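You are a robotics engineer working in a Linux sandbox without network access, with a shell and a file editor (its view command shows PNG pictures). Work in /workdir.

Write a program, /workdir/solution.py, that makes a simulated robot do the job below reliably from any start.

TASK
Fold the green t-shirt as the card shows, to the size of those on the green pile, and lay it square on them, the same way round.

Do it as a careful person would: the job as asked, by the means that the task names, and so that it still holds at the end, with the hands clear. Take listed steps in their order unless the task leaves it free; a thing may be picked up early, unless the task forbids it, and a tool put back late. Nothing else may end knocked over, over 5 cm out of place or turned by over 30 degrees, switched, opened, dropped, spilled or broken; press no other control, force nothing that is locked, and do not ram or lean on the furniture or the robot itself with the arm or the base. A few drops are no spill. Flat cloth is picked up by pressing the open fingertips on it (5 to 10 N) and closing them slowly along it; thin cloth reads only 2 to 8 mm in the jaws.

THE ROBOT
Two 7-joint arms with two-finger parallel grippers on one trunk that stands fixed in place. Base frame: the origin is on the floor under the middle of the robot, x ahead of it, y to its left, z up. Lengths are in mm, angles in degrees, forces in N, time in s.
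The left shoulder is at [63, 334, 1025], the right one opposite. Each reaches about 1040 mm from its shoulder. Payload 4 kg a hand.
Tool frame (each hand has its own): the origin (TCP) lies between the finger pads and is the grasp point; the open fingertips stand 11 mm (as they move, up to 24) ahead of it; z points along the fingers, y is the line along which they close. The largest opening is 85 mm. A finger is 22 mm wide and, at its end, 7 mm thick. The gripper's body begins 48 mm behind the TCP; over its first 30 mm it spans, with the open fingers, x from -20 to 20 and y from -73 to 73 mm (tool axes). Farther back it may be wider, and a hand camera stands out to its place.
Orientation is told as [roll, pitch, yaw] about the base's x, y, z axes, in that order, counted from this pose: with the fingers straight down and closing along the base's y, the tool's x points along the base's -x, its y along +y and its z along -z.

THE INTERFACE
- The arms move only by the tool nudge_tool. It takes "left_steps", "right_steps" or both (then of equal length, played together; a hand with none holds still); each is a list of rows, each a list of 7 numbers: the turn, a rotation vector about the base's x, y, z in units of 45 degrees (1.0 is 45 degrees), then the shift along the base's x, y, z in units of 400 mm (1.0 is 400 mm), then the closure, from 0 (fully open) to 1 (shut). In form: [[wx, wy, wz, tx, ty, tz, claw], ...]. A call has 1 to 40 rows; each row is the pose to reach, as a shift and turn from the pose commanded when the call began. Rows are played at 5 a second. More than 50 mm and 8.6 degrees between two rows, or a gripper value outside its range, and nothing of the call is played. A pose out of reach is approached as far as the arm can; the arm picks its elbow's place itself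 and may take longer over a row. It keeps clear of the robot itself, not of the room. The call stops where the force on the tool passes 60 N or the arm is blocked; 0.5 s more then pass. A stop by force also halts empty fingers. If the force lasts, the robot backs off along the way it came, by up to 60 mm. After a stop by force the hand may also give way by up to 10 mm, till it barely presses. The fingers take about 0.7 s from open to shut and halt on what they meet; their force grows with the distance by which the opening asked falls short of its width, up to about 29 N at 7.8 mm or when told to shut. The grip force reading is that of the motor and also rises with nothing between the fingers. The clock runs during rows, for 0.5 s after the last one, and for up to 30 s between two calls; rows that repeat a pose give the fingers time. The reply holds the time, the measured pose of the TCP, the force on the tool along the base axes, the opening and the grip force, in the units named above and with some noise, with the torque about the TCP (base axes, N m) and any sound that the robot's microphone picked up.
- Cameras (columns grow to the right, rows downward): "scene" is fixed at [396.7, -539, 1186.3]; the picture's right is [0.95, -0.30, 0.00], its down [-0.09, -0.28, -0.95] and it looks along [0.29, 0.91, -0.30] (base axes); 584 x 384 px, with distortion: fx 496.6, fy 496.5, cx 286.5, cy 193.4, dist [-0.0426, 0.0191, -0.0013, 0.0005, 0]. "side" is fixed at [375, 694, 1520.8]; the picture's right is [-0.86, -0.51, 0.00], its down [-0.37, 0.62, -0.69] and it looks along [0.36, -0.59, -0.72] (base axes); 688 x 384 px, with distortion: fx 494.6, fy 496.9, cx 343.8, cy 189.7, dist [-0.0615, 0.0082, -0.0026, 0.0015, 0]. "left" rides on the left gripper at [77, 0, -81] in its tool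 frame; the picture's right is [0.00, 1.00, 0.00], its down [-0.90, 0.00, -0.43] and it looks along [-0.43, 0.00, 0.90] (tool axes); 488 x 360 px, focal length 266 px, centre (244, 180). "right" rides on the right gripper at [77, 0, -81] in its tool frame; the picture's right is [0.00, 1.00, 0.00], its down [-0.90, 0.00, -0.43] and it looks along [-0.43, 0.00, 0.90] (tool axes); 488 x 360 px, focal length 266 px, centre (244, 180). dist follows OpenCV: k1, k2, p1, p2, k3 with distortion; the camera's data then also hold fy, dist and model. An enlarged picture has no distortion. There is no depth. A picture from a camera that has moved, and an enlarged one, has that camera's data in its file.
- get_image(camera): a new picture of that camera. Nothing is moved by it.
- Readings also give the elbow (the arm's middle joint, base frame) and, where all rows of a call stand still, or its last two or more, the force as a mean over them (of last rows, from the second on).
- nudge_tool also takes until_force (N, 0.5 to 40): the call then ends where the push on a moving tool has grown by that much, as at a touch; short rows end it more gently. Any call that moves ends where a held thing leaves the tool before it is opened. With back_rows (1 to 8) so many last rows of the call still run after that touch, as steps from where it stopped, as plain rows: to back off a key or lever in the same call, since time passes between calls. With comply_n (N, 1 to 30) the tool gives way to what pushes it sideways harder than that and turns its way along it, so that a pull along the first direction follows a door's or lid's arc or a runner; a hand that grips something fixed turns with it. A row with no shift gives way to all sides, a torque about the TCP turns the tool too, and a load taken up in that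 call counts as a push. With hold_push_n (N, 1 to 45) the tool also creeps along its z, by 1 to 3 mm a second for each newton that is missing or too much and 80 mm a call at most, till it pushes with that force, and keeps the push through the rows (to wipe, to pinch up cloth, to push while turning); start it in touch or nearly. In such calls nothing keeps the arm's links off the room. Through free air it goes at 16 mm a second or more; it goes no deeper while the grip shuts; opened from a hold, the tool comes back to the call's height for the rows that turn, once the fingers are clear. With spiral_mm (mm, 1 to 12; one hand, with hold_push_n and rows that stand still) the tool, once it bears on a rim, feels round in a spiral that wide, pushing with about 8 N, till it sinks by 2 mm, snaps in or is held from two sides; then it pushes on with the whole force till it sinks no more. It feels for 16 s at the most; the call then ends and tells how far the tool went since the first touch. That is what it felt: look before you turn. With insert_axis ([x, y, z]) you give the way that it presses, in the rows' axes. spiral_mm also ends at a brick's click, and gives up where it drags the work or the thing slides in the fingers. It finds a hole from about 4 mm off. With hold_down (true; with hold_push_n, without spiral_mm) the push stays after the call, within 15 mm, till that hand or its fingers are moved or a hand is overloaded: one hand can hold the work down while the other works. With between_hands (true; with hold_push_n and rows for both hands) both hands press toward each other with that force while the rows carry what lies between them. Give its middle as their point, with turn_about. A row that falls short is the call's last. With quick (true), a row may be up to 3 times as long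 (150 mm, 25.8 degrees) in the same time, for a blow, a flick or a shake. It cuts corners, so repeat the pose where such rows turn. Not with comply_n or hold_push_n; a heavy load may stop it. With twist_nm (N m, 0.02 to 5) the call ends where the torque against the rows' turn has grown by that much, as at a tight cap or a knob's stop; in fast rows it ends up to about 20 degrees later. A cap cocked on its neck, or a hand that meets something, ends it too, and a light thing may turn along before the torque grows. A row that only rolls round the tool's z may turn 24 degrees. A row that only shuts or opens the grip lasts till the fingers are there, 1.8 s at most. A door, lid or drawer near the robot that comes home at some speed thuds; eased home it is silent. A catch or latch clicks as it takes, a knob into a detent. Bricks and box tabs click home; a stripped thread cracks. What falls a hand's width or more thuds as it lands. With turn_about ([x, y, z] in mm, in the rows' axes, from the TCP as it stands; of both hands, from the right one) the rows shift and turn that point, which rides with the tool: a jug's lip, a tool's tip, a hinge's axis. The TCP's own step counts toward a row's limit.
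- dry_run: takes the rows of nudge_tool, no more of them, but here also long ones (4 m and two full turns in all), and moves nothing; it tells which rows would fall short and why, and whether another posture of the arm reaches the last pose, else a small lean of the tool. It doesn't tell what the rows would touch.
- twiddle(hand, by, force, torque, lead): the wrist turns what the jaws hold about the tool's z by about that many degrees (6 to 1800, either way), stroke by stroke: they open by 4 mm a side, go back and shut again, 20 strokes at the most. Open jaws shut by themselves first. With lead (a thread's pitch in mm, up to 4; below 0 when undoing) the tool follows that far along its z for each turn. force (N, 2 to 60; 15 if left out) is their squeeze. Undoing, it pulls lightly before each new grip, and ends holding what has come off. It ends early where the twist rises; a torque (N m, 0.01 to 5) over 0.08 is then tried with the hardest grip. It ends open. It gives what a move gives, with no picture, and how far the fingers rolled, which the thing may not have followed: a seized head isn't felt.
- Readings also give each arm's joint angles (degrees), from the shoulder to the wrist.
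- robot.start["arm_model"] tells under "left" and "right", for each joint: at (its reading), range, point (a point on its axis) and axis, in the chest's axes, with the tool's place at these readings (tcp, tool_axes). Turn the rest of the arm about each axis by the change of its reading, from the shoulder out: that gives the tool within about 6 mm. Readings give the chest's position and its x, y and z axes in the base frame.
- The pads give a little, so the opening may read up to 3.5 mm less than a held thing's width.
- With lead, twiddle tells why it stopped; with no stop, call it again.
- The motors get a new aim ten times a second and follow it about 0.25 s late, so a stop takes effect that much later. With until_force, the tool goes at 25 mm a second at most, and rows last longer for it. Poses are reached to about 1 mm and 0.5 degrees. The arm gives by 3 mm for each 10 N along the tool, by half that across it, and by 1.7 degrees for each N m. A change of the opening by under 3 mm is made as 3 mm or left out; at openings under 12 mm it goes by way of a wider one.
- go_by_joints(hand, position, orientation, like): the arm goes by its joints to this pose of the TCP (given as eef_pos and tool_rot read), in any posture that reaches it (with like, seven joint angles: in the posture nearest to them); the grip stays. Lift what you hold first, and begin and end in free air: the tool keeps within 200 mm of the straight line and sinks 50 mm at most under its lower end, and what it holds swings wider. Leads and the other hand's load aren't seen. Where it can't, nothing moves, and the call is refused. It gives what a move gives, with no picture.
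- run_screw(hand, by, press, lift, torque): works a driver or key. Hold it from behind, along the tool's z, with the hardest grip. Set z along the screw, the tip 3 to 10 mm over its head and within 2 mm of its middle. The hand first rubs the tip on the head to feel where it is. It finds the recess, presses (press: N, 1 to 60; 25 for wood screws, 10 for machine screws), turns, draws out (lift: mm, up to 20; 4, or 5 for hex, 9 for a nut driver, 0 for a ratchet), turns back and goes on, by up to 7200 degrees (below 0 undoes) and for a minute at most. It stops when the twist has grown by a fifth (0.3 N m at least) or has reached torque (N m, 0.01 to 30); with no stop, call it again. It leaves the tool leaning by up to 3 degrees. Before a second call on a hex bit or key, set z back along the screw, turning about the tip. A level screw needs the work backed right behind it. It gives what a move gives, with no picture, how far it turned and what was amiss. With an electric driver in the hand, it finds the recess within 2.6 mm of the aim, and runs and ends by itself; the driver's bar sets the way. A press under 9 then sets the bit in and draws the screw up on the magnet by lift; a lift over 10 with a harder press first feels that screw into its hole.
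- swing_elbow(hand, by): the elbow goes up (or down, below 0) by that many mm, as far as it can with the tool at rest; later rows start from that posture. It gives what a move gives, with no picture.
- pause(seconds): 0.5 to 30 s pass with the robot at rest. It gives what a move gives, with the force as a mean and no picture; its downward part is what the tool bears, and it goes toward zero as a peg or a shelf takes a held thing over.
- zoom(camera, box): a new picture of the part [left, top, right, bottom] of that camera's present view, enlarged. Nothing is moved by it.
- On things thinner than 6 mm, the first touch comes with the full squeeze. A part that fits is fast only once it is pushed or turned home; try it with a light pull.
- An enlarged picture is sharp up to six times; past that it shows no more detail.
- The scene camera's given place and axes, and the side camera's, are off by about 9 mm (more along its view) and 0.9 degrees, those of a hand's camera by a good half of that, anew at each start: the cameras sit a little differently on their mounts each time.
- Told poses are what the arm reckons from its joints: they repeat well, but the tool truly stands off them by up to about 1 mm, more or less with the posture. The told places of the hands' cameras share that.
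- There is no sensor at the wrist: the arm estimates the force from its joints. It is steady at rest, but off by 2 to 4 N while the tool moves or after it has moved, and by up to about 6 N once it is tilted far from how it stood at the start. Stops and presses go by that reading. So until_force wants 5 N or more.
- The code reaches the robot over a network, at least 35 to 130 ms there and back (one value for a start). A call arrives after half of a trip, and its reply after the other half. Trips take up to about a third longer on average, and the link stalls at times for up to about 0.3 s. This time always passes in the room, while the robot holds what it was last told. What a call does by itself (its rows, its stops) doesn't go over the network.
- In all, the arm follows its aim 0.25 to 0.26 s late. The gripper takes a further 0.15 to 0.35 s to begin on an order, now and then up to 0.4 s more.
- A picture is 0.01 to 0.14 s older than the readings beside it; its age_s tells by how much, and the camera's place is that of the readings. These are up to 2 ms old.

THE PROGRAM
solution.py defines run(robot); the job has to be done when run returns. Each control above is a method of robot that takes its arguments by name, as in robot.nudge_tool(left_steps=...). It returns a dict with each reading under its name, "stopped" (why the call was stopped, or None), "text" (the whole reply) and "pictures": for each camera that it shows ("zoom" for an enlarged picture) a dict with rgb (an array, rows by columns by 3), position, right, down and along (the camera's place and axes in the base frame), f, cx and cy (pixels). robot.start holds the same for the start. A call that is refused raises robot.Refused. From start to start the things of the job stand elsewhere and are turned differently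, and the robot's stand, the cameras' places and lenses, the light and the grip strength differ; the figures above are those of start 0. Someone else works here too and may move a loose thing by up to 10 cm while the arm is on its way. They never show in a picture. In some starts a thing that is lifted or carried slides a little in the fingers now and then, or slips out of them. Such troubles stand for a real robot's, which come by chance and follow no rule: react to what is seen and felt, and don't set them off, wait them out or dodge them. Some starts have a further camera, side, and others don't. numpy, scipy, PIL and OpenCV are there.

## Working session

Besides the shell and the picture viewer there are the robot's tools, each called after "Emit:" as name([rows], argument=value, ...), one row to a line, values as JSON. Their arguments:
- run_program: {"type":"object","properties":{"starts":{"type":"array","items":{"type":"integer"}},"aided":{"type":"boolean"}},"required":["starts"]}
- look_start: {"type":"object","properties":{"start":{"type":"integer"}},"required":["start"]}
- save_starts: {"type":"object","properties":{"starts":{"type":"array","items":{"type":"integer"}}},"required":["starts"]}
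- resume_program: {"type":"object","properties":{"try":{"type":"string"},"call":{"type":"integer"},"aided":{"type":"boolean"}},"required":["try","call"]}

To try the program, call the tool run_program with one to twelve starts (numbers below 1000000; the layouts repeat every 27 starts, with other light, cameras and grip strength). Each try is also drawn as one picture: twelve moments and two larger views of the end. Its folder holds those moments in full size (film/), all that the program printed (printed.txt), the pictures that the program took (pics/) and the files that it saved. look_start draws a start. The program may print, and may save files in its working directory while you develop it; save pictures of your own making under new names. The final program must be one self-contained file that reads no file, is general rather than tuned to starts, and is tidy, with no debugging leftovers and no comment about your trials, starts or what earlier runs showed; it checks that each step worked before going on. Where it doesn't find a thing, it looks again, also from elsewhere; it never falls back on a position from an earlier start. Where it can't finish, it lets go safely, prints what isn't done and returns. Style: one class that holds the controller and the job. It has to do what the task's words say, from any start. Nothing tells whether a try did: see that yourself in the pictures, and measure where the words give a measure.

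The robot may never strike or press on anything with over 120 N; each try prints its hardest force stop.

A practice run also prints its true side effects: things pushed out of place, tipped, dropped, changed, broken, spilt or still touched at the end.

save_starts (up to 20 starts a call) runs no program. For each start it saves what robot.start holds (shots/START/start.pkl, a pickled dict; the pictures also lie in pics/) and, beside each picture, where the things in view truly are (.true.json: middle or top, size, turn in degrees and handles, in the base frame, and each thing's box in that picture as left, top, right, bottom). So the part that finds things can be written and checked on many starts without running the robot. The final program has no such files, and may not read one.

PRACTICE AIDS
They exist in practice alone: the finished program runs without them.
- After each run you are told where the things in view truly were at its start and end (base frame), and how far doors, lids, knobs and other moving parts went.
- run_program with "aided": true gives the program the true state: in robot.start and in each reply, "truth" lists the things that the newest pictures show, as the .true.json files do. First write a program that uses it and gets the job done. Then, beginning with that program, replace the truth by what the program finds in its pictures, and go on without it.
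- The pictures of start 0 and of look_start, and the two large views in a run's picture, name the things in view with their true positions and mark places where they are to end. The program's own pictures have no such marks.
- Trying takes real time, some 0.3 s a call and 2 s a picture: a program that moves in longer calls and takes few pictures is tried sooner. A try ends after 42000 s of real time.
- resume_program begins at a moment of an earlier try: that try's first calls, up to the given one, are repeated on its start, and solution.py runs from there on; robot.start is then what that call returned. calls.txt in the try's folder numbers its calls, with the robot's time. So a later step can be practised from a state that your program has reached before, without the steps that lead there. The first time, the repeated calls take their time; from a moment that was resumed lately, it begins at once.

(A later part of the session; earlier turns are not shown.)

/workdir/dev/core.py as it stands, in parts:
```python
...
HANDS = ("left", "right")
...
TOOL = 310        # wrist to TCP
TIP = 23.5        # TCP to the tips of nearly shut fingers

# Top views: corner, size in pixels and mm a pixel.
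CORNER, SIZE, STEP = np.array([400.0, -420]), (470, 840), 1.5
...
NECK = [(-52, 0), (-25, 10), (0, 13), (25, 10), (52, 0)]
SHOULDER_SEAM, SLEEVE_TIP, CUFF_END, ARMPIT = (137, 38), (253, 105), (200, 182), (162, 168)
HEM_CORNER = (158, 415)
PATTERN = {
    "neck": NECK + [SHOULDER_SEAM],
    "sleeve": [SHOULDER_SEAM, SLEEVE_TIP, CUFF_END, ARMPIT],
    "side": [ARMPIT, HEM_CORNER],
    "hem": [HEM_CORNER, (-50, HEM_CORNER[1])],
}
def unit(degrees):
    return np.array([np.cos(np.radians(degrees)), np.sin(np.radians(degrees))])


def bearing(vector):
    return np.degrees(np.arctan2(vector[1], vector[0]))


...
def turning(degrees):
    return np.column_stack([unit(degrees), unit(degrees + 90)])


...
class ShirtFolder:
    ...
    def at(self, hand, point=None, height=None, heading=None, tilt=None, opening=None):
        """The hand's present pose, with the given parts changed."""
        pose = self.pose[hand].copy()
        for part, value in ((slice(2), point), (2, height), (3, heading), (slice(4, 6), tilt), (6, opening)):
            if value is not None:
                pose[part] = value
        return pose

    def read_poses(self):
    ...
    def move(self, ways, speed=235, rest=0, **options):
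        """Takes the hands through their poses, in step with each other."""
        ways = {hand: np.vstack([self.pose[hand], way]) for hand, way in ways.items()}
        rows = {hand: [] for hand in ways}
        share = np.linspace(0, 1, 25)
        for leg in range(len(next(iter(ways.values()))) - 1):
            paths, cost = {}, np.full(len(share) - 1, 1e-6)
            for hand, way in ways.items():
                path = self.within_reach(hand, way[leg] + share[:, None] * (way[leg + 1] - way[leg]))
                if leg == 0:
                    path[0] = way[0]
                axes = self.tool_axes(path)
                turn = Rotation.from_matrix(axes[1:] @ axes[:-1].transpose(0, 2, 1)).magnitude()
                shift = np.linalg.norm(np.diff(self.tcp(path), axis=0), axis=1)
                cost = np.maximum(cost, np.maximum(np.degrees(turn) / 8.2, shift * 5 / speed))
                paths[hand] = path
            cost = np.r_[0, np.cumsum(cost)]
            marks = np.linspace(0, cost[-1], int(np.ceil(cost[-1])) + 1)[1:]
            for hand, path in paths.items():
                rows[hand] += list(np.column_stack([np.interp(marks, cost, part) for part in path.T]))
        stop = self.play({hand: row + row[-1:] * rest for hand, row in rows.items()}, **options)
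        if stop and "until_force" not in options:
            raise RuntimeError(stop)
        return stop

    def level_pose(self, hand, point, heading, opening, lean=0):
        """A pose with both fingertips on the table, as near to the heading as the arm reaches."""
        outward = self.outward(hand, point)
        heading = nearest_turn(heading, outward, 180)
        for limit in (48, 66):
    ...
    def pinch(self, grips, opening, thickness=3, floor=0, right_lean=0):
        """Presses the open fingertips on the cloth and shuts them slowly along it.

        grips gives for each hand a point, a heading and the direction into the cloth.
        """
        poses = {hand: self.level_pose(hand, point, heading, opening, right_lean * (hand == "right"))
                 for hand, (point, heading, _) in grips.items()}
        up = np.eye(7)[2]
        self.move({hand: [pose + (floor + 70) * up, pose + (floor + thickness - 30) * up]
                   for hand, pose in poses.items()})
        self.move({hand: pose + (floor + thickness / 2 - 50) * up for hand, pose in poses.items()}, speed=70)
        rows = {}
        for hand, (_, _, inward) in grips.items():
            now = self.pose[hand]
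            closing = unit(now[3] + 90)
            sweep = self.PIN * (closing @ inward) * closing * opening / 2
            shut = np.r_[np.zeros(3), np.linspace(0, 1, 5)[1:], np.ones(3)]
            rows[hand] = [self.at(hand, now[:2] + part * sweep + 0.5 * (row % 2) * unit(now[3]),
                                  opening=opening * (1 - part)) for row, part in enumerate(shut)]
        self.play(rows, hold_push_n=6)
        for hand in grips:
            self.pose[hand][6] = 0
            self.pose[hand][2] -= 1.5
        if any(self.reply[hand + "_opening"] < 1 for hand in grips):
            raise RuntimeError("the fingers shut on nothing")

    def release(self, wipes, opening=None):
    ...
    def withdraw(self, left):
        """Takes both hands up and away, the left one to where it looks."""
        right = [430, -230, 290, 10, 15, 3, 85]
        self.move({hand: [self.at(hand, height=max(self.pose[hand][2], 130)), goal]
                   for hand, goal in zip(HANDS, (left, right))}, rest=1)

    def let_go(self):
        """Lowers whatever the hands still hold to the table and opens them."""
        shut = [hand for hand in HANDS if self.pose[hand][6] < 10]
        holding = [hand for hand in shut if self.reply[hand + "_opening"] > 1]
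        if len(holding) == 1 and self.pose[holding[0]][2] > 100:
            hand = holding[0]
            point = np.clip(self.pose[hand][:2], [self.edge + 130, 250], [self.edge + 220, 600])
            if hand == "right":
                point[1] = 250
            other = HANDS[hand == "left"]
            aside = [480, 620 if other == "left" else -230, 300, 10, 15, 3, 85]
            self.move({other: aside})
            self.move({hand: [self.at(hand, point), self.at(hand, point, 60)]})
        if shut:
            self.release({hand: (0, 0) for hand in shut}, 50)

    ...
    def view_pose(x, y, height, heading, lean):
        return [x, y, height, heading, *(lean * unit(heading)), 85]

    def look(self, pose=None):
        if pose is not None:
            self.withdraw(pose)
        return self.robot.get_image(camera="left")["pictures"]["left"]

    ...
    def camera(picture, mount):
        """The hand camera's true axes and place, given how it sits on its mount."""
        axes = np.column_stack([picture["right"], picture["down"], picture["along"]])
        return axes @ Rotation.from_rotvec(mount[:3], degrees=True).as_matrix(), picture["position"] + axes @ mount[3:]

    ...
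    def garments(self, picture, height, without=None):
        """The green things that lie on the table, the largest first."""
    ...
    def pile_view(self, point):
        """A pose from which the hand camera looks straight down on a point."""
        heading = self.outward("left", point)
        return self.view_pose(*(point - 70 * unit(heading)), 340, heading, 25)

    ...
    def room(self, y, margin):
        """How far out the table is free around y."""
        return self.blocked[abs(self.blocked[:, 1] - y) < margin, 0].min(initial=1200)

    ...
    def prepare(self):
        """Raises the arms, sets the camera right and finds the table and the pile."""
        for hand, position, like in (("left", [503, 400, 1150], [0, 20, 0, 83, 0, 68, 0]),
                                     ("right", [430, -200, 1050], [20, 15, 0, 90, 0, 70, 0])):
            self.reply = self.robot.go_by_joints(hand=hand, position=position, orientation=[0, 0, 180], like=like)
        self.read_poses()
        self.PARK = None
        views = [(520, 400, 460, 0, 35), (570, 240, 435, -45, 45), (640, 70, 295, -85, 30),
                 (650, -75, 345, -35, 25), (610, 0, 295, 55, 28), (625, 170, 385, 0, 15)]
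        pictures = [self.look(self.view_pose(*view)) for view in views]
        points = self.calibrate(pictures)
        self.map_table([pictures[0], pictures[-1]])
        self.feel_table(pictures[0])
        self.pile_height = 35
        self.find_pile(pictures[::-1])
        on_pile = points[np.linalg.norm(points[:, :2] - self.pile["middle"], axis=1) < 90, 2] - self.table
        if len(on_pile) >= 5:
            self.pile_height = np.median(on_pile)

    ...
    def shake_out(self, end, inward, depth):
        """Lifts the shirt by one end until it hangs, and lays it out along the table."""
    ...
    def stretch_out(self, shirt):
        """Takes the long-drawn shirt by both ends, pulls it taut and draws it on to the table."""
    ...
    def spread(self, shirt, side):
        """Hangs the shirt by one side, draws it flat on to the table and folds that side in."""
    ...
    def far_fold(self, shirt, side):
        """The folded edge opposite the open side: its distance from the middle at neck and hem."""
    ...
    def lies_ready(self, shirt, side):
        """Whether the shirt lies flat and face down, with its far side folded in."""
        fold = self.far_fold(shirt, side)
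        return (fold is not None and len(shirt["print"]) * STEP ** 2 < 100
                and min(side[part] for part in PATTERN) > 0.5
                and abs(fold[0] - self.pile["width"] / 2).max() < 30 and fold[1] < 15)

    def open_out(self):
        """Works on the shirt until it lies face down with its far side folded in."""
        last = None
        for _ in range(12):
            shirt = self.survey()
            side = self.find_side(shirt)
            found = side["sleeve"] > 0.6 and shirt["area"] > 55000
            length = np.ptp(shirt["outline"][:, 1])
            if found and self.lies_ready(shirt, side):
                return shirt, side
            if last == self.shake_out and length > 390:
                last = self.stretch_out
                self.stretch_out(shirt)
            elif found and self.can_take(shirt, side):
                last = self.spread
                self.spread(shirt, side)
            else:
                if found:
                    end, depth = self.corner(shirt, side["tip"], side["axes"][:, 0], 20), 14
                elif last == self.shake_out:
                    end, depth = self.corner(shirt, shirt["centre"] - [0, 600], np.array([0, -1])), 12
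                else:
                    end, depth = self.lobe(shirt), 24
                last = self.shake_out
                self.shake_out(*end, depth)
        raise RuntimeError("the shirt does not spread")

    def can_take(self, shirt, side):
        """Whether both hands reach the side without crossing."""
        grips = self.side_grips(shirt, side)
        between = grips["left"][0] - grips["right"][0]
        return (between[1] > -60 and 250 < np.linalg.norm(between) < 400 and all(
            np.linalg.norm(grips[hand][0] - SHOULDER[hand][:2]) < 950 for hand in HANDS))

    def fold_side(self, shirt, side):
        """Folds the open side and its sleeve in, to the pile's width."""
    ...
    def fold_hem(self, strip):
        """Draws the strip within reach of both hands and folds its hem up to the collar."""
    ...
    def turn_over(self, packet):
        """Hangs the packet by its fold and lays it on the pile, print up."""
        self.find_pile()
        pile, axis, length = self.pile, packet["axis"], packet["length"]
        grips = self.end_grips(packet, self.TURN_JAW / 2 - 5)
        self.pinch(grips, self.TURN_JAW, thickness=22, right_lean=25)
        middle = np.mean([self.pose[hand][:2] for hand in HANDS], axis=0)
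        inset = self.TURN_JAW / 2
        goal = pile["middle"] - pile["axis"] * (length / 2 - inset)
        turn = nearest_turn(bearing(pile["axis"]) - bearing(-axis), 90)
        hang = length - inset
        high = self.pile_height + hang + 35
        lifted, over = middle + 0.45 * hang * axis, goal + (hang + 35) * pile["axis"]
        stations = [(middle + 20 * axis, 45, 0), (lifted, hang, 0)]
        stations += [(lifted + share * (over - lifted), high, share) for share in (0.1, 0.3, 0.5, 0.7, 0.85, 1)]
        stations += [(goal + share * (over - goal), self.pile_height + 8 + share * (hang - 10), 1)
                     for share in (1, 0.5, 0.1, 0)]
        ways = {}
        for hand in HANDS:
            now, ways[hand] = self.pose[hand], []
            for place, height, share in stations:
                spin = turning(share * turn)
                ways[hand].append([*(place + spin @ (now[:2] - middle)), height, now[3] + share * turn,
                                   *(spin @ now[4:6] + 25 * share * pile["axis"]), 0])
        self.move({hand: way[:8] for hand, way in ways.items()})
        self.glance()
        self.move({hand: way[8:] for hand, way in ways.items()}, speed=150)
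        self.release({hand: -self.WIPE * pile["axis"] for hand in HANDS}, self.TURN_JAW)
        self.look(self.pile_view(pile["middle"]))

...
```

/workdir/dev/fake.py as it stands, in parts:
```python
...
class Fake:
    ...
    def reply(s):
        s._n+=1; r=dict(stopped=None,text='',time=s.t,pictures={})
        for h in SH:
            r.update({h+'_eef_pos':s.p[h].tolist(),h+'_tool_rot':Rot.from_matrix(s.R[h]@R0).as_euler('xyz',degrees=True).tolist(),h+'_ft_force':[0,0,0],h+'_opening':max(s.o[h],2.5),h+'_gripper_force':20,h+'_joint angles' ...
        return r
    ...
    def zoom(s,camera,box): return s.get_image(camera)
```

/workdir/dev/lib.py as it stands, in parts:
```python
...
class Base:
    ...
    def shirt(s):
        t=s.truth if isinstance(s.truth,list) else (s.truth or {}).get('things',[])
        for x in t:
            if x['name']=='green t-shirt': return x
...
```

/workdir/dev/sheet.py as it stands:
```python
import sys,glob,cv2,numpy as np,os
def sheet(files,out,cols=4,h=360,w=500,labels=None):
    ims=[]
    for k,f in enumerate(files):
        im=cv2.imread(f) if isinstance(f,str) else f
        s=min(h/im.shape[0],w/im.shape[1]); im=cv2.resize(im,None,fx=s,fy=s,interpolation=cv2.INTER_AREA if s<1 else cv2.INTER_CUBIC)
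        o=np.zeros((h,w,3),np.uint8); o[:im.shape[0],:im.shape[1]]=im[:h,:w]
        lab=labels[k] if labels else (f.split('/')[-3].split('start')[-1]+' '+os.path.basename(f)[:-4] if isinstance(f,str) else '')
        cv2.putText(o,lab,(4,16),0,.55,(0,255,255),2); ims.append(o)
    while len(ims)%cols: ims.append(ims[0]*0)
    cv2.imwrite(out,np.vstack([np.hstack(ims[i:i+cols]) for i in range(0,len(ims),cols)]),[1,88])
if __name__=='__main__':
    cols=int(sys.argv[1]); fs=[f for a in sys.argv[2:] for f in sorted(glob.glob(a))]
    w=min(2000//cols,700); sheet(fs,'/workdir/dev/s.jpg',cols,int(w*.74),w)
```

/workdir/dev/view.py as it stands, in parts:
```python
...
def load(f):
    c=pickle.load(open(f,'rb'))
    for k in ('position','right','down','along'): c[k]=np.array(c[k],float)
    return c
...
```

View /workdir/dev/s.jpg

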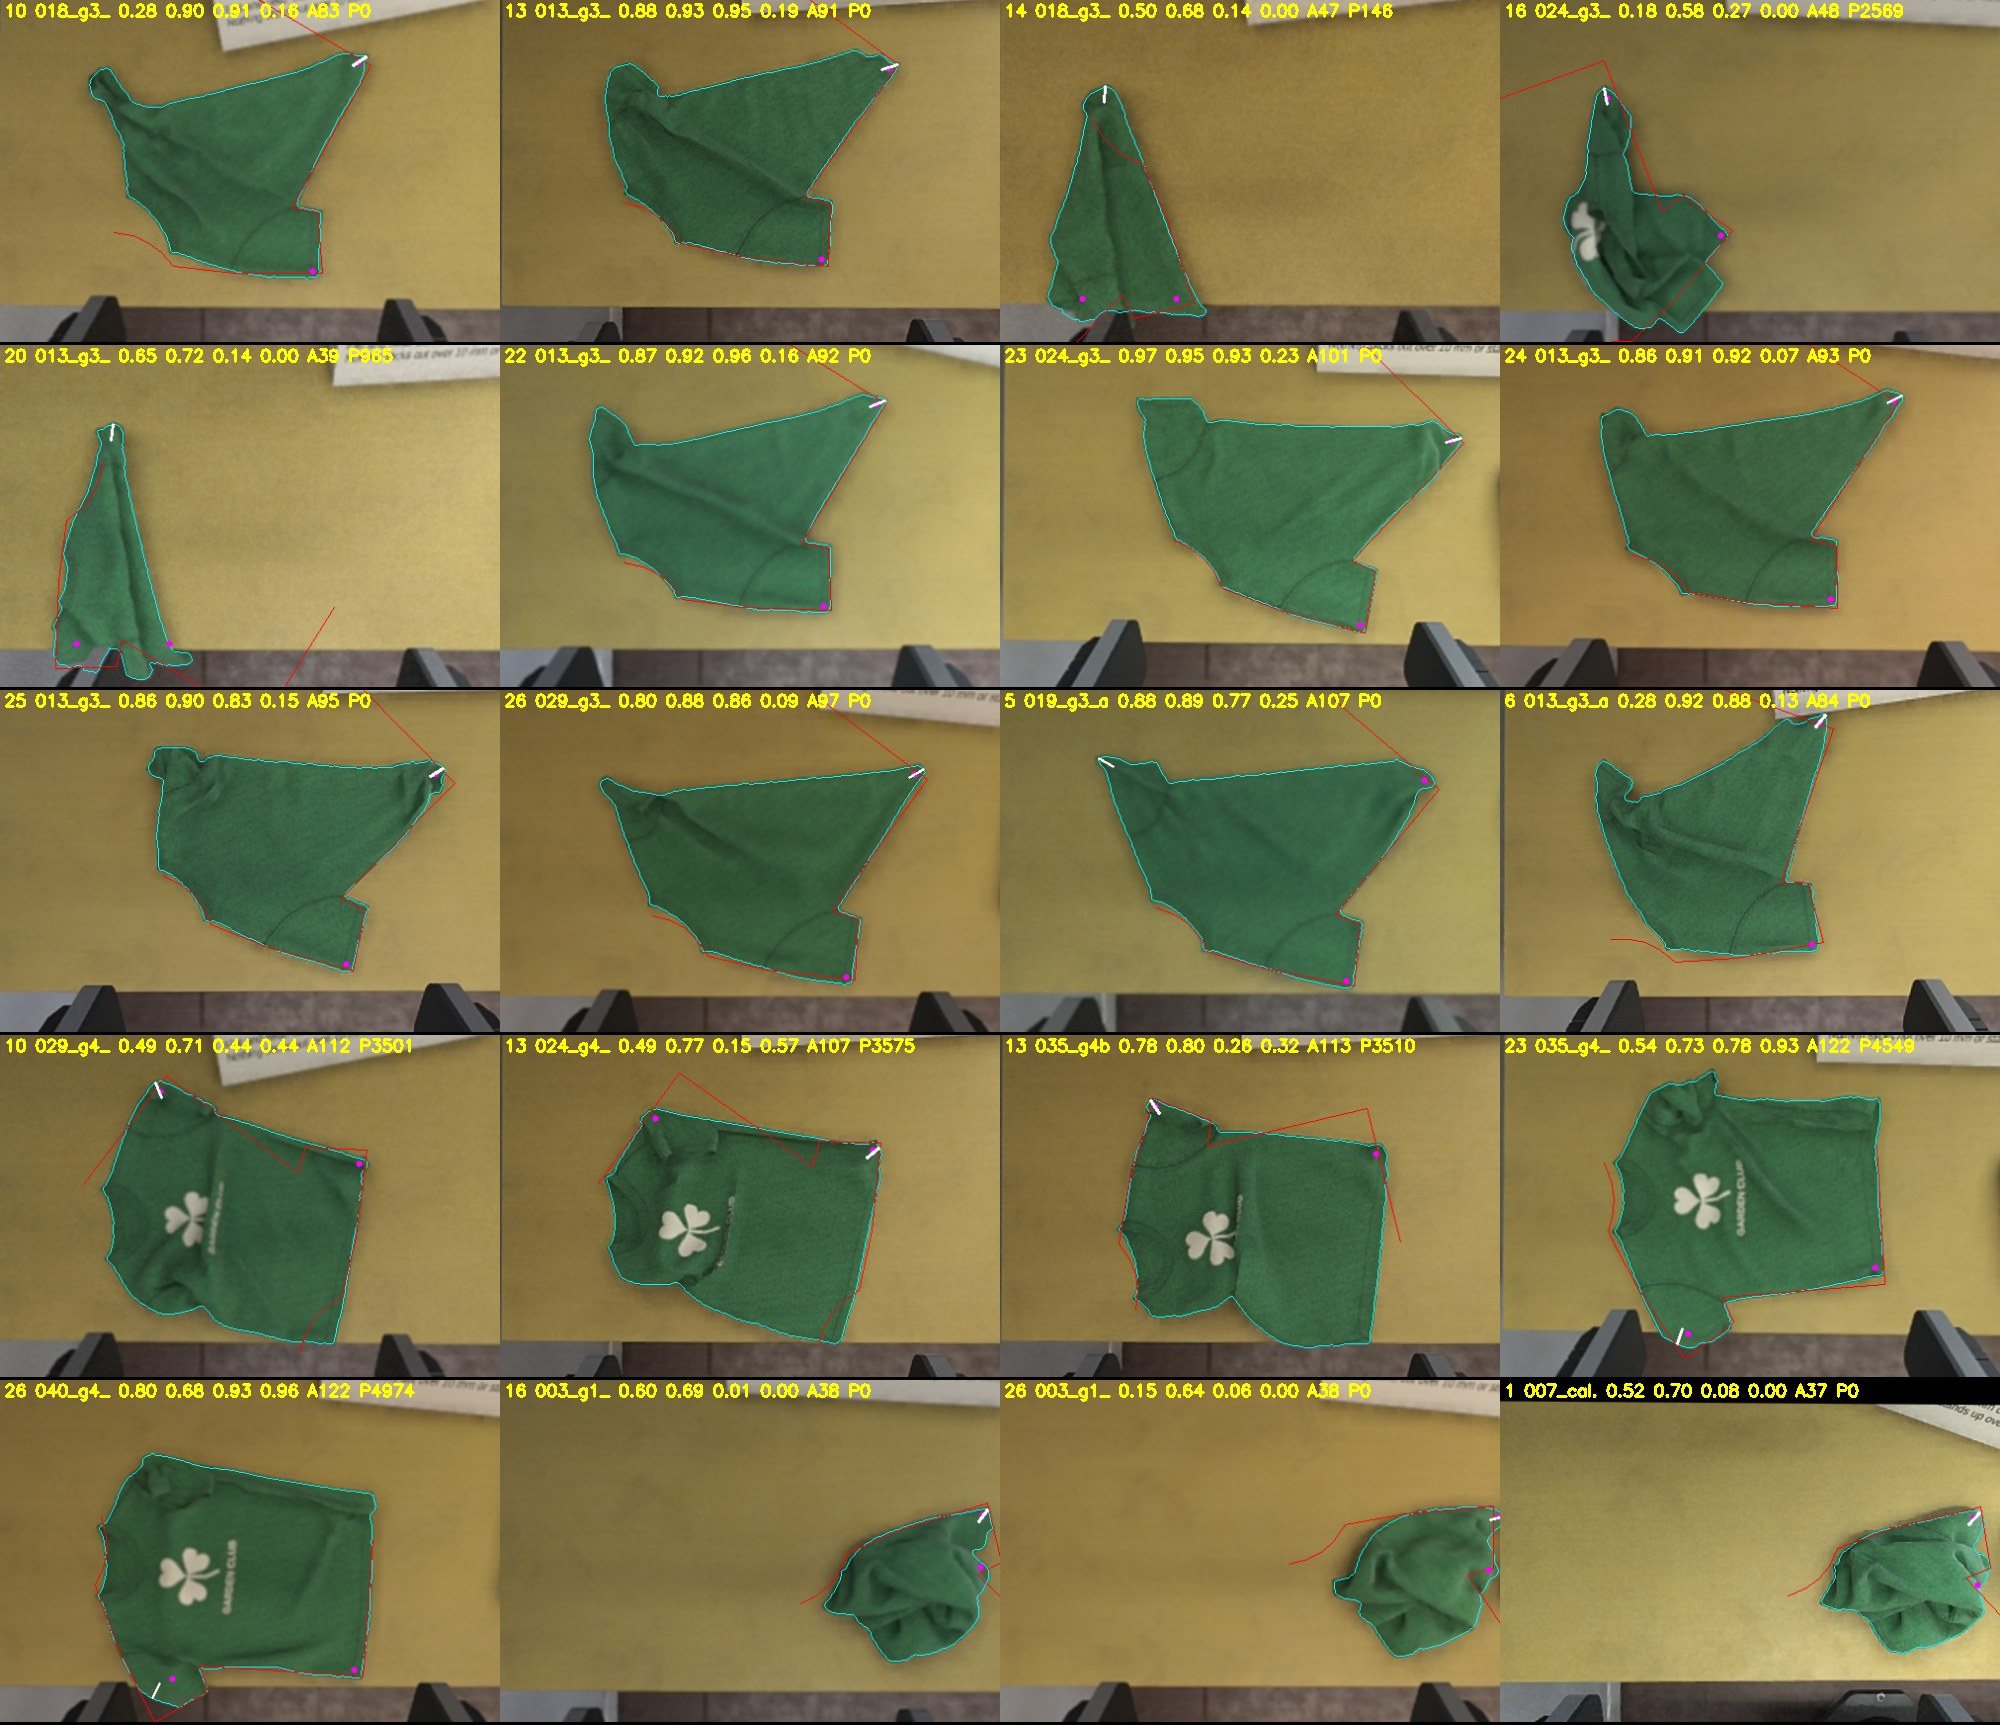

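```bash
cd /workdir/dev; python3 - <<'E'
s=open('core.py').read()
s=s.replace('''        right = [430, -230, 290, 10, 15, 3, 85]
        self.move({hand: [self.at(hand, height=max(self.pose[hand][2], 130)), goal]
                   for hand, goal in zip(HANDS, (left, right))}, rest=1)''','''        self.move({hand: [self.at(hand, height=max(self.pose[hand][2], 130)), goal]
                   for hand, goal in zip(HANDS, (left, PARKED["right"]))}, rest=1)''')
s=s.replace('''TIP = 23.5        # TCP to the tips of nearly shut fingers
''','''TIP = 23.5        # TCP to the tips of nearly shut fingers
PARKED = {"left": [480, 620, 300, 10, 15, 3, 85], "right": [420, -430, 290, 0, 15, 0, 85]}
''')
s=s.replace('''            aside = [480, 620 if other == "left" else -230, 300, 10, 15, 3, 85]
            self.move({other: aside})''','''            self.move({other: PARKED[other]})''')
s=s.replace('''            raise RuntimeError(stop)
        return stop''','''            raise RuntimeError(stop)
        self.check_hold()
        return stop

    def check_hold(self):
        if any(self.pose[hand][6] == 0 and self.reply[hand + "_opening"] < 1 for hand in HANDS):
            raise RuntimeError("a hand holds no cloth")''')
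s=s.replace('''        if any(self.reply[hand + "_opening"] < 1 for hand in grips):
            raise RuntimeError("the fingers shut on nothing")
''','''        self.check_hold()
''')
s=s.replace("        self.PARK = None\n","")
s=s.replace('''found = side["sleeve"] > 0.6 and shirt["area"] > 55000''','''found = min(side["sleeve"], side["side"]) > 0.6 and shirt["area"] > 55000''')
s=s.replace("< 950 for hand","< 985 for hand")
open('core.py','w').write(s)
E
cat > wrap.py <<'E'
# dev wrapper: logging, picture saving, air mode
import os,time,pickle,traceback,importlib
from core import *
import core
class Late(Exception): pass
def r1(x): return np.round(np.array(x,float),1).tolist()
class Dev(ShirtFolder):
    cap=110
    def __init__(s,robot):
        super().__init__(robot); s.f=open('log.txt','w'); s.t0=time.time(); s.k=0; s.tag='prep'; os.makedirs('my',exist_ok=True)
    def log(s,*a): print(*a,file=s.f,flush=True)
    def play(s,rows,**o):
        if time.time()-s.t0>s.cap*60: raise Late()
        stop=super().play(rows,**o); r=s.reply; known=('time','left_','right_','chest','left joints','right joints','truth','stopped')
        extra=[l[:230] for l in r['text'].split('\n') if l and not l.startswith(known)]
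        s.log(f"  #{s.robot._n} t={r['time']:.1f} real={time.time()-s.t0:.0f}",*[f"{h[0]}:{r1(s.pose[h][:6])} F{r[h+'_ft_force']} o{r[h+'_opening']} j7={r[h+'_joint angles'][6]}" for h in rows],(stop or '')[:90],*extra)
        return stop
    def snap(s,name,cam='left',box=None):
        r=s.robot.get_image(camera=cam) if box is None else s.robot.zoom(camera=cam,box=box); p=r['pictures'][cam if box is None else 'zoom']; s.k+=1
        q=dict(p,truth=r.get('truth'),mount=s.mount if cam=='left' else np.zeros(6),table=s.table,pile={k:v for k,v in (s.pile or {}).items() if k not in('mask','inside')},pose={h:s.pose[h].copy() for h in HANDS})
        pickle.dump(q,open(f'my/{s.k:03d}_{s.tag}_{name}.pkl','wb')); s.truth=r.get('truth'); return p
    def look(s,pose=None):
        if pose is not None: s.withdraw(pose)
        return s.snap('all' if pose is not None and pose[1]==430 else 'look')
    def shirt_truth(s):
        for t in s.truth or []:
            if t['name']=='green t-shirt': return {k:v for k,v in t.items() if k not in('name','box','corners')}
    def survey(s,height=4):
        g=super().survey(height); s.log('SURVEY',s.k,s.tag,round(g['area']),len(g['print']),s.shirt_truth()); return g
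    def find_side(s,g):
        d=ShirtFolder.find_side(g); s.log('  side',{k:round(d[k],2) for k in PATTERN},r1(d['origin']),round(bearing(d['axes'][:,1]),1),'fold',s.far_fold(g,d)); return d
    def measure(s,g,axis):
        b=ShirtFolder.measure(g,axis)
        if b: s.log('  box',{k:r1(b[k]) for k in('middle','width','length','out')},round(bearing(b['axis']),1),round(b['fill'],2))
        return b
    def pinch(s,grips,*a,**k):
        s.log('  pinch',{h:(r1(g[0]),round(g[1])) for h,g in grips.items()},a,k)
        try: super().pinch(grips,*a,**k)
        finally:
            for h in grips: s.snap('shut',h)
    def release(s,wipes,*a,**k):
        for h in wipes: s.snap('end',h)
        super().release(wipes,*a,**k)
    def glance(s):
        s.snap('glance'); s.log('  glance',s.shirt_truth()); s.snap('glance','scene')
    def prepare(s):
        super().prepare(); s.log('PREP mount',r1(s.mount),'table',r1(s.table),'edge',s.edge,'pile h',r1(s.pile_height),'room',[s.room(y,30) for y in(150,300,450,550,650)],[t for t in s.truth or [] if 'folded' in t['name']])
    def go(s):
        try: s.work()
        except Late: s.log('LATE')
        except Exception: s.log(traceback.format_exc())
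def tagged(name,tag):
    def f(s,*a,**k):
        s.tag=tag; s.log('==',name)
        try: return getattr(super(Dev,s),name)(*a,**k)
        except RuntimeError as e: s.log('TROUBLE',e); raise
    setattr(Dev,name,f)
for n,t in(('shake_out','shake'),('stretch_out','stretch'),('spread','spread'),('fold_side','side'),('fold_hem','hem'),('turn_over','turn')): tagged(n,t)

class Air(Dev):
    """runs the motions on made-up shapes, above the real things"""
    def shape(s,poly):
        m=np.zeros(SIZE[::-1],np.uint8); cv2.fillPoly(m,[np.round((np.array(poly)-CORNER)/STEP).astype(np.int32)],1)
        s.colours=lambda p,h:(m>0,m<0,m==0); g=s.garments(None,0)[0]; del s.colours; return g
    def play(s,rows,**o):
        o.pop('hold_push_n',None); return super().play(rows,**o)
    def check_hold(s): pass
    def check(s,*a): s.look(s.view_pose(610,430,440-s.up,0,15))
    def find_pile(s,*a):
        if s.pile is None: super().find_pile(*a)
        else: s.withdraw(s.pile_view(s.pile['middle']))
    def work(s):
        s.prepare(); s.up=0
        def rect(c,ang,l,w): return s.measure(s.shape([np.array(c)+turning(ang)@(a*l/2,b*w/2) for a,b in((1,1),(1,-1),(-1,-1),(-1,1))]),unit(ang))
        s.up=85; s.table+=s.up; s.read_poses(); s.pile_height=0
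        s.shake_out(np.array([757,70.]),unit(138),24); s.check()
        s.stretch_out(s.shape([(640,712),(690,500),(600,270),(580,270),(510,480)])); s.check()
        half=NECK+[SHOULDER_SEAM,SLEEVE_TIP,CUFF_END,ARMPIT,HEM_CORNER]
        A=np.column_stack([unit(-131),unit(-41)]); g=s.shape(np.array([625,540])+np.array(half+[(-250,105)])@A.T); s.spread(g,s.find_side(g)); s.check()
        A=np.column_stack([unit(168),unit(-102)]); g=s.shape(np.array([778,715])+np.array(half+[(-90,415),(-90,20)])@A.T); d=s.find_side(g); s.log(s.lies_ready(g,d))
        s.spread(g,d); s.check(); s.fold_side(g,d)
        s.fold_hem(rect(np.array([778,715])+207*unit(-102),78,415,180))
        s.turn_over(rect(np.array([778,715])+460*unit(-102),78,220,180))
E
cat > offline.py <<'E'
import sys,os,glob; sys.path.insert(0,'/workdir/dev')
from wrap import *
from fake import Fake
from view import load
class F(Fake):
    def get_image(s,camera):
        r=s.reply(); best=min(P,key=lambda p:np.linalg.norm(p['position']-s.p['left']-[60,0,100])+200*np.linalg.norm(p['right']-s.R['left'][:,1]))
        r['pictures']={camera:best}; return r
P=[load(f) for f in sorted(glob.glob(f'/workdir/runs/010_start{sys.argv[1]}/my/*cal.pkl'))]
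os.makedirs('/tmp/off',exist_ok=True); os.chdir('/tmp/off')
class A(Air):
    def feel_table(s,p): pass
    def calibrate(s,p): return super().calibrate([P[i] for i in(0,1,3,4,5,6)])
s=A(F()); t=time.time(); s.go(); print(time.time()-t)
E
python3 offline.py 15; cut -c1-250 /tmp/off/log.txt
```

```text
reach 68 left [815. 598. 927.] 736
reach 83 right [617. 328. 936.] 735
1.9201524257659912
  #3 t=2.0 real=0 l:[520.0, 400.0, 460.0, -0.0, 35.0, -0.0] F[0, 0, 0] o85.0 j7=0 r:[420.0, -430.0, 290.0, -0.0, 15.0, -0.0] F[0, 0, 0] o85.0 j7=0 
  #5 t=4.2 real=0 l:[570.0, 240.0, 435.0, -45.0, 31.8, -31.8] F[0, 0, 0] o85.0 j7=0 r:[420.0, -430.0, 290.0, 0.0, 15.0, 0.0] F[0, 0, 0] o85.0 j7=0 
  #7 t=6.4 real=0 l:[640.0, 70.0, 295.0, -85.0, 2.6, -29.9] F[0, 0, 0] o85.0 j7=0 r:[420.0, -430.0, 290.0, -0.0, 15.0, -0.0] F[0, 0, 0] o85.0 j7=0 
  #9 t=8.8 real=0 l:[650.0, -75.0, 345.0, -35.0, 20.5, -14.3] F[0, 0, 0] o85.0 j7=0 r:[420.0, -430.0, 290.0, 0.0, 15.0, 0.0] F[0, 0, 0] o85.0 j7=0 
  #11 t=12.2 real=0 l:[610.0, -0.0, 295.0, 55.0, 18.4, 21.5] F[0, 0, 0] o85.0 j7=0 r:[420.0, -430.0, 290.0, -0.0, 15.0, -0.0] F[0, 0, 0] o85.0 j7=0 
  #13 t=14.6 real=0 l:[625.0, 170.0, 385.0, -0.0, 15.0, 0.0] F[0, 0, 0] o85.0 j7=0 r:[420.0, -430.0, 290.0, 0.0, 15.0, 0.0] F[0, 0, 0] o85.0 j7=0 
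  box {'middle': [721.3, -66.4], 'width': 187.5, 'length': 219.6, 'out': 2.4} -17.7 0.94
  box {'middle': [720.3, -67.4], 'width': 181.4, 'length': 219.3, 'out': 2.0} -17.3 0.94
  box {'middle': [720.6, -67.5], 'width': 178.8, 'length': 220.1, 'out': 2.9} -16.5 0.95
  box {'middle': [682.2, 159.2], 'width': 89.4, 'length': 207.6, 'out': 82.5} -73.9 1.25
  box {'middle': [720.5, -67.1], 'width': 183.1, 'length': 219.3, 'out': 2.0} -17.4 0.94
  box {'middle': [720.4, -66.0], 'width': 187.6, 'length': 218.7, 'out': 2.7} -17.8 0.95
  box {'middle': [721.6, -58.8], 'width': 183.0, 'length': 222.4, 'out': 7.7} -13.8 0.94
  #15 t=16.6 real=1 l:[661.5, -30.0, 340.0, -31.3, 21.4, -13.0] F[0, 0, 0] o85.0 j7=0 r:[420.0, -430.0, 290.0, -0.0, 15.0, -0.0] F[0, 0, 0] o85.0 j7=0 
  box {'middle': [720.6, -67.5], 'width': 178.8, 'length': 220.1, 'out': 2.9} -16.5 0.95
  box {'middle': [682.2, 159.2], 'width': 89.4, 'length': 207.6, 'out': 82.5} -73.9 1.25
PREP mount [-0.1, -0.0, 0.0, -5.8, 0.7, -8.5] table 740.0 edge 494.5 pile h 34.6 room [np.float64(805.0), np.float64(841.0), np.float64(893.5), np.float64(934.0), np.float64(1200.0)] []
== shake_out
  pinch {'left': ([739.2, 86.1], 138)} (40,) {'thickness': 12}
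  #17 t=18.6 real=1 l:[739.2, 86.1, 32.0, -42.0, 5.9, -5.4] F[0, 0, 0] o40.0 j7=0 
  #18 t=19.6 real=1 l:[739.2, 86.1, 6.0, -42.0, 5.9, -5.4] F[0, 0, 0] o40.0 j7=0 
  #19 t=22.2 real=1 l:[739.5, 85.7, 6.0, -42.0, 5.9, -5.4] F[0, 0, 0] o2.5 j7=0 
  #21 t=29.2 real=1 l:[639.5, 700.0, 16.5, 32.4, 1.0, 0.6] F[0, 0, 0] o2.5 j7=0 
  #23 t=30.8 real=1 l:[639.5, 700.0, 76.5, 32.4, 1.0, 0.6] F[0, 0, 0] o34.0 j7=0 
  #24 t=33.6 real=1 l:[610.0, 430.0, 355.0, -0.0, 15.0, -0.0] F[0, 0, 0] o85.0 j7=0 r:[420.0, -430.0, 290.0, 0.0, 15.0, 0.0] F[0, 0, 0] o85.0 j7=0 
== stretch_out
  pinch {'left': ([637.1, 695.5], -95), 'right': ([590.4, 278.5], 91)} (30,) {'thickness': 8}
  #26 t=37.8 real=1 l:[637.1, 695.5, 28.0, 84.9, -0.0, -0.0] F[0, 0, 0] o30.000000000000007 j7=0 r:[590.4, 278.5, 28.0, 90.9, -0.5, 32.0] F[0, 0, 0] o30.000000000000007 j7=0 
  #27 t=38.8 real=1 l:[637.1, 695.5, 4.0, 84.9, -0.0, -0.0] F[0, 0, 0] o30.000000000000007 j7=0 r:[590.4, 278.5, 4.0, 90.9, -0.5, 32.0] F[0, 0, 0] o30.000000000000007 j7=0 
  #28 t=41.4 real=1 l:[637.2, 696.0, 4.0, 84.9, -0.0, -0.0] F[0, 0, 0] o2.5 j7=0 r:[590.4, 279.0, 4.0, 90.9, -0.5, 32.0] F[0, 0, 0] o2.5 j7=0 
  #31 t=44.0 real=1 l:[514.5, 569.6, 371.5, 27.6, 13.3, 6.9] F[0, 0, 0] o2.5 j7=0 r:[514.5, 150.0, 371.5, 47.0, 18.1, 19.4] F[0, 0, 0] o2.5 j7=0 
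  #32 t=45.0 real=1 l:[514.5, 650.0, 370.0, 35.0, 12.3, 8.6] F[0, 0, 0] o2.5 j7=0 
  #33 t=48.2 real=1 l:[817.9, 621.5, 8.0, 20.8, 20.3, 7.7] F[0, 0, 0] o2.5 j7=0 r:[760.0, 150.0, 8.0, 34.8, 23.6, 16.4] F[0, 0, 0] o2.5 j7=0 
  #36 t=49.8 real=1 l:[817.9, 621.5, 68.0, 20.8, 20.3, 7.7] F[0, 0, 0] o30.000000000000007 j7=0 r:[760.0, 150.0, 68.0, 34.8, 23.6, 16.4] F[0, 0, 0] o30.000000000000007 j7=0 
  #37 t=54.0 real=1 l:[610.0, 430.0, 355.0, -0.0, 15.0, 0.0] F[0, 0, 0] o85.0 j7=0 r:[420.0, -430.0, 290.0, -0.0, 15.0, -0.0] F[0, 0, 0] o85.0 j7=0 
  side {'neck': np.float64(0.99), 'sleeve': np.float64(0.97), 'side': np.float64(0.98), 'hem': np.float64(0.08)} [624.1, 539.8] -41.0 fold None
== spread
  pinch {'left': ([547.7, 287.4], -41), 'right': ([828.5, 163.9], -41)} (26,) {'thickness': 4}
  #39 t=58.4 real=1 l:[547.7, 287.4, 24.0, -41.0, -0.0, -0.0] F[0, 0, 0] o26.000000000000004 j7=0 r:[828.5, 163.9, 24.0, 14.5, 44.5, 11.5] F[0, 0, 0] o26.000000000000004 j7=0 
  #40 t=59.4 real=1 l:[547.7, 287.4, 2.0, -41.0, -0.0, -0.0] F[0, 0, 0] o26.000000000000004 j7=0 r:[828.5, 163.9, 2.0, 14.5, 44.5, 11.5] F[0, 0, 0] o26.000000000000004 j7=0 
  #41 t=62.0 real=1 l:[556.6, 296.9, 2.0, -41.0, -0.0, -0.0] F[0, 0, 0] o2.5 j7=0 r:[827.2, 171.1, 2.0, 14.5, 44.5, 11.5] F[0, 0, 0] o2.5 j7=0 
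  #44 t=70.6 real=1 l:[711.8, 618.2, 9.5, -102.0, 19.6, -4.2] F[0, 0, 0] o2.5 j7=0 r:[740.7, 310.5, 9.5, -46.5, 44.2, 19.3] F[0, 0, 0] o2.5 j7=0 
  #47 t=72.2 real=1 l:[693.0, 622.2, 69.5, -102.0, 19.6, -4.2] F[0, 0, 0] o26.000000000000004 j7=0 r:[721.9, 314.5, 69.5, -46.5, 44.2, 19.3] F[0, 0, 0] o26.000000000000004 j7=0 
  #48 t=77.0 real=1 l:[610.0, 430.0, 355.0, -0.0, 15.0, -0.0] F[0, 0, 0] o85.0 j7=0 r:[420.0, -430.0, 290.0, 0.0, 15.0, -0.0] F[0, 0, 0] o85.0 j7=0 
  side {'neck': np.float64(0.98), 'sleeve': np.float64(0.98), 'side': np.float64(0.99), 'hem': np.float64(0.98)} [776.5, 715.3] -101.9 fold (array([92.47666211, 91.41754589]), np.float64(0.6308569716886296))
True
== spread
  pinch {'left': ([518.8, 660.0], -102), 'right': ([549.9, 350.7], -102)} (26,) {'thickness': 4}
  #50 t=81.8 real=2 l:[518.8, 660.0, 24.0, 78.1, -0.0, -0.0] F[0, 0, 0] o26.000000000000004 j7=0 r:[549.9, 350.7, 24.0, 78.1, 6.6, 31.3] F[0, 0, 0] o26.000000000000004 j7=0 
  #51 t=82.8 real=2 l:[518.8, 660.0, 2.0, 78.1, -0.0, -0.0] F[0, 0, 0] o26.000000000000004 j7=0 r:[549.9, 350.7, 2.0, 78.1, 6.6, 31.3] F[0, 0, 0] o26.000000000000004 j7=0 
  #52 t=85.4 real=2 l:[531.6, 657.8, 2.0, 78.1, -0.0, -0.0] F[0, 0, 0] o2.5 j7=0 r:[562.7, 348.5, 2.0, 78.1, 6.6, 31.3] F[0, 0, 0] o2.5 j7=0 
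  #55 t=93.6 real=2 l:[711.6, 618.2, 9.5, 78.0, 19.6, -4.2] F[0, 0, 0] o2.5 j7=0 r:[740.7, 310.5, 9.5, 78.0, 45.8, 20.8] F[0, 0, 0] o2.5 j7=0 
  #58 t=95.2 real=2 l:[692.8, 622.2, 69.5, 78.0, 19.6, -4.2] F[0, 0, 0] o26.000000000000004 j7=0 r:[721.9, 314.5, 69.5, 78.0, 45.8, 20.8] F[0, 0, 0] o26.000000000000004 j7=0 
  #59 t=100.0 real=2 l:[610.0, 430.0, 355.0, -0.0, 15.0, 0.0] F[0, 0, 0] o85.0 j7=0 r:[420.0, -430.0, 290.0, -0.0, 15.0, -0.0] F[0, 0, 0] o85.0 j7=0 
== fold_side
  pinch {'left': ([518.8, 660.0], -102), 'right': ([549.9, 350.7], -102)} (26,) {'thickness': 4}
  #61 t=104.8 real=2 l:[518.8, 660.0, 24.0, 78.1, -0.0, -0.0] F[0, 0, 0] o26.000000000000004 j7=0 r:[549.9, 350.7, 24.0, 78.1, 6.6, 31.3] F[0, 0, 0] o26.000000000000004 j7=0 
  #62 t=105.8 real=2 l:[518.8, 660.0, 2.0, 78.1, -0.0, -0.0] F[0, 0, 0] o26.000000000000004 j7=0 r:[549.9, 350.7, 2.0, 78.1, 6.6, 31.3] F[0, 0, 0] o26.000000000000004 j7=0 
  #63 t=108.4 real=2 l:[531.6, 657.8, 2.0, 78.1, -0.0, -0.0] F[0, 0, 0] o2.5 j7=0 r:[562.7, 348.5, 2.0, 78.1, 6.6, 31.3] F[0, 0, 0] o2.5 j7=0 
  #66 t=111.8 real=2 l:[801.6, 599.5, 13.5, 77.8, 15.5, 5.6] F[0, 0, 0] o2.5 j7=0 r:[646.5, 330.0, 13.5, 77.8, 23.3, 26.5] F[0, 0, 0] o2.5 j7=0 
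  #69 t=113.4 real=2 l:[820.4, 595.5, 73.5, 77.8, 15.5, 5.6] F[0, 0, 0] o26.000000000000004 j7=0 r:[665.3, 326.0, 73.5, 77.8, 23.3, 26.5] F[0, 0, 0] o26.000000000000004 j7=0 
  #70 t=118.2 real=2 l:[610.0, 430.0, 355.0, -0.0, 15.0, 0.0] F[0, 0, 0] o85.0 j7=0 r:[420.0, -430.0, 290.0, 0.0, 15.0, 0.0] F[0, 0, 0] o85.0 j7=0 
  box {'middle': [735.0, 513.3], 'width': 181.5, 'length': 417.6, 'out': 1.0} 78.0 1.0
== fold_hem
  #72 t=121.2 real=2 l:[660.9, -31.0, 340.0, -31.4, 24.1, -14.7] F[0, 0, 0] o85.0 j7=0 r:[420.0, -430.0, 290.0, -0.0, 15.0, -0.0] F[0, 0, 0] o85.0 j7=0 
  pinch {'left': ([766.2, 305.7], 168), 'right': ([622.1, 336.8], 168)} (32,) {'thickness': 8, 'right_lean': 25}
  #73 t=125.8 real=2 l:[766.2, 305.7, 28.0, -12.0, 4.9, -1.0] F[0, 0, 0] o32.0 j7=0 r:[622.1, 336.8, 28.0, 13.9, 44.7, 11.1] F[0, 0, 0] o32.0 j7=0 
  #74 t=126.8 real=2 l:[766.2, 305.7, 4.0, -12.0, 4.9, -1.0] F[0, 0, 0] o32.0 j7=0 r:[622.1, 336.8, 4.0, 13.9, 44.7, 11.1] F[0, 0, 0] o32.0 j7=0 
  #75 t=129.4 real=2 l:[770.0, 321.3, 4.0, -12.0, 4.9, -1.0] F[0, 0, 0] o2.5 j7=0 r:[619.1, 350.9, 4.0, 13.9, 44.7, 11.1] F[0, 0, 0] o2.5 j7=0 
  #78 t=133.0 real=2 l:[740.5, 184.7, 149.5, -12.0, 8.5, -1.9] F[0, 0, 0] o2.5 j7=0 r:[596.2, 215.2, 149.1, -4.9, 24.3, 6.0] F[0, 0, 0] o2.5 j7=0 
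  glance None
  #81 t=134.8 real=2 l:[762.8, 289.4, 19.0, -12.0, 2.2, -0.1] F[0, 0, 0] o2.5 j7=0 r:[618.4, 319.7, 19.0, -37.9, 30.4, 13.2] F[0, 0, 0] o2.5 j7=0 
  #84 t=136.4 real=2 l:[766.8, 308.2, 79.0, -12.0, 2.2, -0.1] F[0, 0, 0] o32.0 j7=0 r:[622.4, 338.5, 79.0, -37.9, 30.4, 13.2] F[0, 0, 0] o32.0 j7=0 
  #85 t=141.0 real=2 l:[610.0, 430.0, 355.0, -0.0, 15.0, -0.0] F[0, 0, 0] o85.0 j7=0 r:[420.0, -430.0, 290.0, -0.0, 15.0, 0.0] F[0, 0, 0] o85.0 j7=0 
  box {'middle': [682.4, 265.1], 'width': 181.7, 'length': 223.0, 'out': 0.9} 78.1 1.0
== turn_over
  #87 t=144.0 real=2 l:[660.9, -31.0, 340.0, -31.4, 24.1, -14.7] F[0, 0, 0] o85.0 j7=0 r:[420.0, -430.0, 290.0, 0.0, 15.0, 0.0] F[0, 0, 0] o85.0 j7=0 
  pinch {'left': ([735.0, 156.8], 168), 'right': ([590.5, 187.3], 168)} (44,) {'thickness': 22, 'right_lean': 25}
  #88 t=148.0 real=2 l:[735.0, 156.8, 42.0, -11.9, 2.9, -0.6] F[0, 0, 0] o44.00000000000001 j7=0 r:[590.5, 187.3, 42.0, -11.9, 24.5, -5.2] F[0, 0, 0] o44.00000000000001 j7=0 
  #89 t=149.2 real=2 l:[735.0, 156.8, 11.0, -11.9, 2.9, -0.6] F[0, 0, 0] o44.00000000000001 j7=0 r:[590.5, 187.3, 11.0, -11.9, 24.5, -5.2] F[0, 0, 0] o44.00000000000001 j7=0 
  #90 t=151.8 real=2 l:[740.0, 178.2, 11.0, -11.9, 2.9, -0.6] F[0, 0, 0] o2.5 j7=0 r:[595.5, 208.7, 11.0, -11.9, 24.5, -5.2] F[0, 0, 0] o2.5 j7=0 
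  #93 t=156.4 real=2 l:[882.0, -38.4, 237.5, 73.5, 46.0, -13.9] F[0, 0, 0] o2.5 j7=0 r:[840.1, -180.0, 237.5, 73.5, 31.1, 16.9] F[0, 0, 0] o2.5 j7=0 
  glance None
  #96 t=160.0 real=2 l:[655.8, 28.8, 8.0, 73.5, 24.8, -4.2] F[0, 0, 0] o2.5 j7=0 r:[613.8, -112.8, 8.0, 73.5, 31.1, 16.9] F[0, 0, 0] o2.5 j7=0 
  #99 t=161.6 real=2 l:[637.4, 34.2, 68.0, 73.5, 24.8, -4.2] F[0, 0, 0] o44.00000000000001 j7=0 r:[595.4, -107.4, 68.0, 73.5, 31.1, 16.9] F[0, 0, 0] o44.00000000000001 j7=0 
  #100 t=165.4 real=2 l:[660.9, -31.0, 340.0, -31.4, 24.1, -14.7] F[0, 0, 0] o85.0 j7=0 r:[420.0, -430.0, 290.0, -0.0, 15.0, -0.0] F[0, 0, 0] o85.0 j7=0 
```

```bash
cd /workdir; sed -i 's/self.pile_height + 8 + share \* (hang - 10)/self.pile_height + 12 + share * (hang - 12)/' dev/core.py; cat > solution.py <<'E'
import sys; sys.path.insert(0,'/workdir/dev')
from wrap import *
def run(robot): Air(robot).go()
E
```

```text
(no output)
```

Emit:
run_program(starts=[15,16,1], aided=true)

```text
start 15: the program ran to its end; ended at 219 s after 103 calls; force stops 0; side effects: none; picture: runs/011_start15/film.png
truly, at the start (base frame, mm): green t-shirt middle [652.0, 174.0, 766.0], its own corners (two of the hem, then the upper outer ends) [[670.0, 167.0, 741.0], [636.0, 225.0, 741.0], [614.0, 261.0, 745.0], [719.0, 101.0, 741.0]], the middle of its top edge [652.0, 289.0, 741.0], 24% lying open; folded green t-shirt middle [721.0, -68.0, 771.0], turned -107.0 degrees; folded green t-shirt middle [730.0, -67.0, 750.0], turned -110.0 degrees
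truly, at the end (base frame, mm): green t-shirt middle [652.0, 174.0, 766.0], its own corners (two of the hem, then the upper outer ends) [[670.0, 167.0, 741.0], [636.0, 225.0, 741.0], [614.0, 261.0, 745.0], [719.0, 101.0, 741.0]], the middle of its top edge [652.0, 289.0, 741.0], 24% lying open; folded green t-shirt middle [721.0, -68.0, 771.0], turned -107.0 degrees; folded green t-shirt middle [730.0, -67.0, 750.0], turned -110.0 degrees

start 16: the program ran to its end; ended at 228 s after 103 calls; force stops 0; side effects: none; picture: runs/011_start16/film.png
truly, at the start (base frame, mm): green t-shirt middle [652.0, 174.0, 766.0], its own corners (two of the hem, then the upper outer ends) [[670.0, 167.0, 741.0], [636.0, 225.0, 741.0], [614.0, 261.0, 745.0], [719.0, 101.0, 741.0]], the middle of its top edge [651.0, 289.0, 741.0], 24% lying open; folded green t-shirt middle [682.0, -117.0, 771.0], turned -57.0 degrees; folded green t-shirt middle [687.0, -112.0, 750.0], turned -59.0 degrees
truly, at the end (base frame, mm): green t-shirt middle [652.0, 174.0, 766.0], its own corners (two of the hem, then the upper outer ends) [[670.0, 167.0, 741.0], [636.0, 225.0, 741.0], [614.0, 261.0, 745.0], [719.0, 101.0, 741.0]], the middle of its top edge [651.0, 289.0, 741.0], 24% lying open; folded green t-shirt middle [682.0, -117.0, 771.0], turned -57.0 degrees; folded green t-shirt middle [687.0, -112.0, 750.0], turned -59.0 degrees

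start 1: the program ran to its end; ended at 226 s after 103 calls; force stops 0; side effects: none; picture: runs/011_start1/film.png
truly, at the start (base frame, mm): green t-shirt middle [652.0, 174.0, 766.0], its own corners (two of the hem, then the upper outer ends) [[670.0, 167.0, 741.0], [636.0, 225.0, 741.0], [614.0, 261.0, 745.0], [719.0, 101.0, 741.0]], the middle of its top edge [651.0, 289.0, 741.0], 24% lying open; folded green t-shirt middle [646.0, -72.0, 771.0], turned -84.0 degrees; folded green t-shirt middle [658.0, -63.0, 750.0], turned -86.0 degrees
truly, at the end (base frame, mm): green t-shirt middle [652.0, 174.0, 766.0], its own corners (two of the hem, then the upper outer ends) [[670.0, 167.0, 741.0], [636.0, 225.0, 741.0], [614.0, 261.0, 745.0], [719.0, 101.0, 741.0]], the middle of its top edge [651.0, 289.0, 741.0], 24% lying open; folded green t-shirt middle [646.0, -72.0, 771.0], turned -84.0 degrees; folded green t-shirt middle [658.0, -63.0, 750.0], turned -86.0 degrees
```

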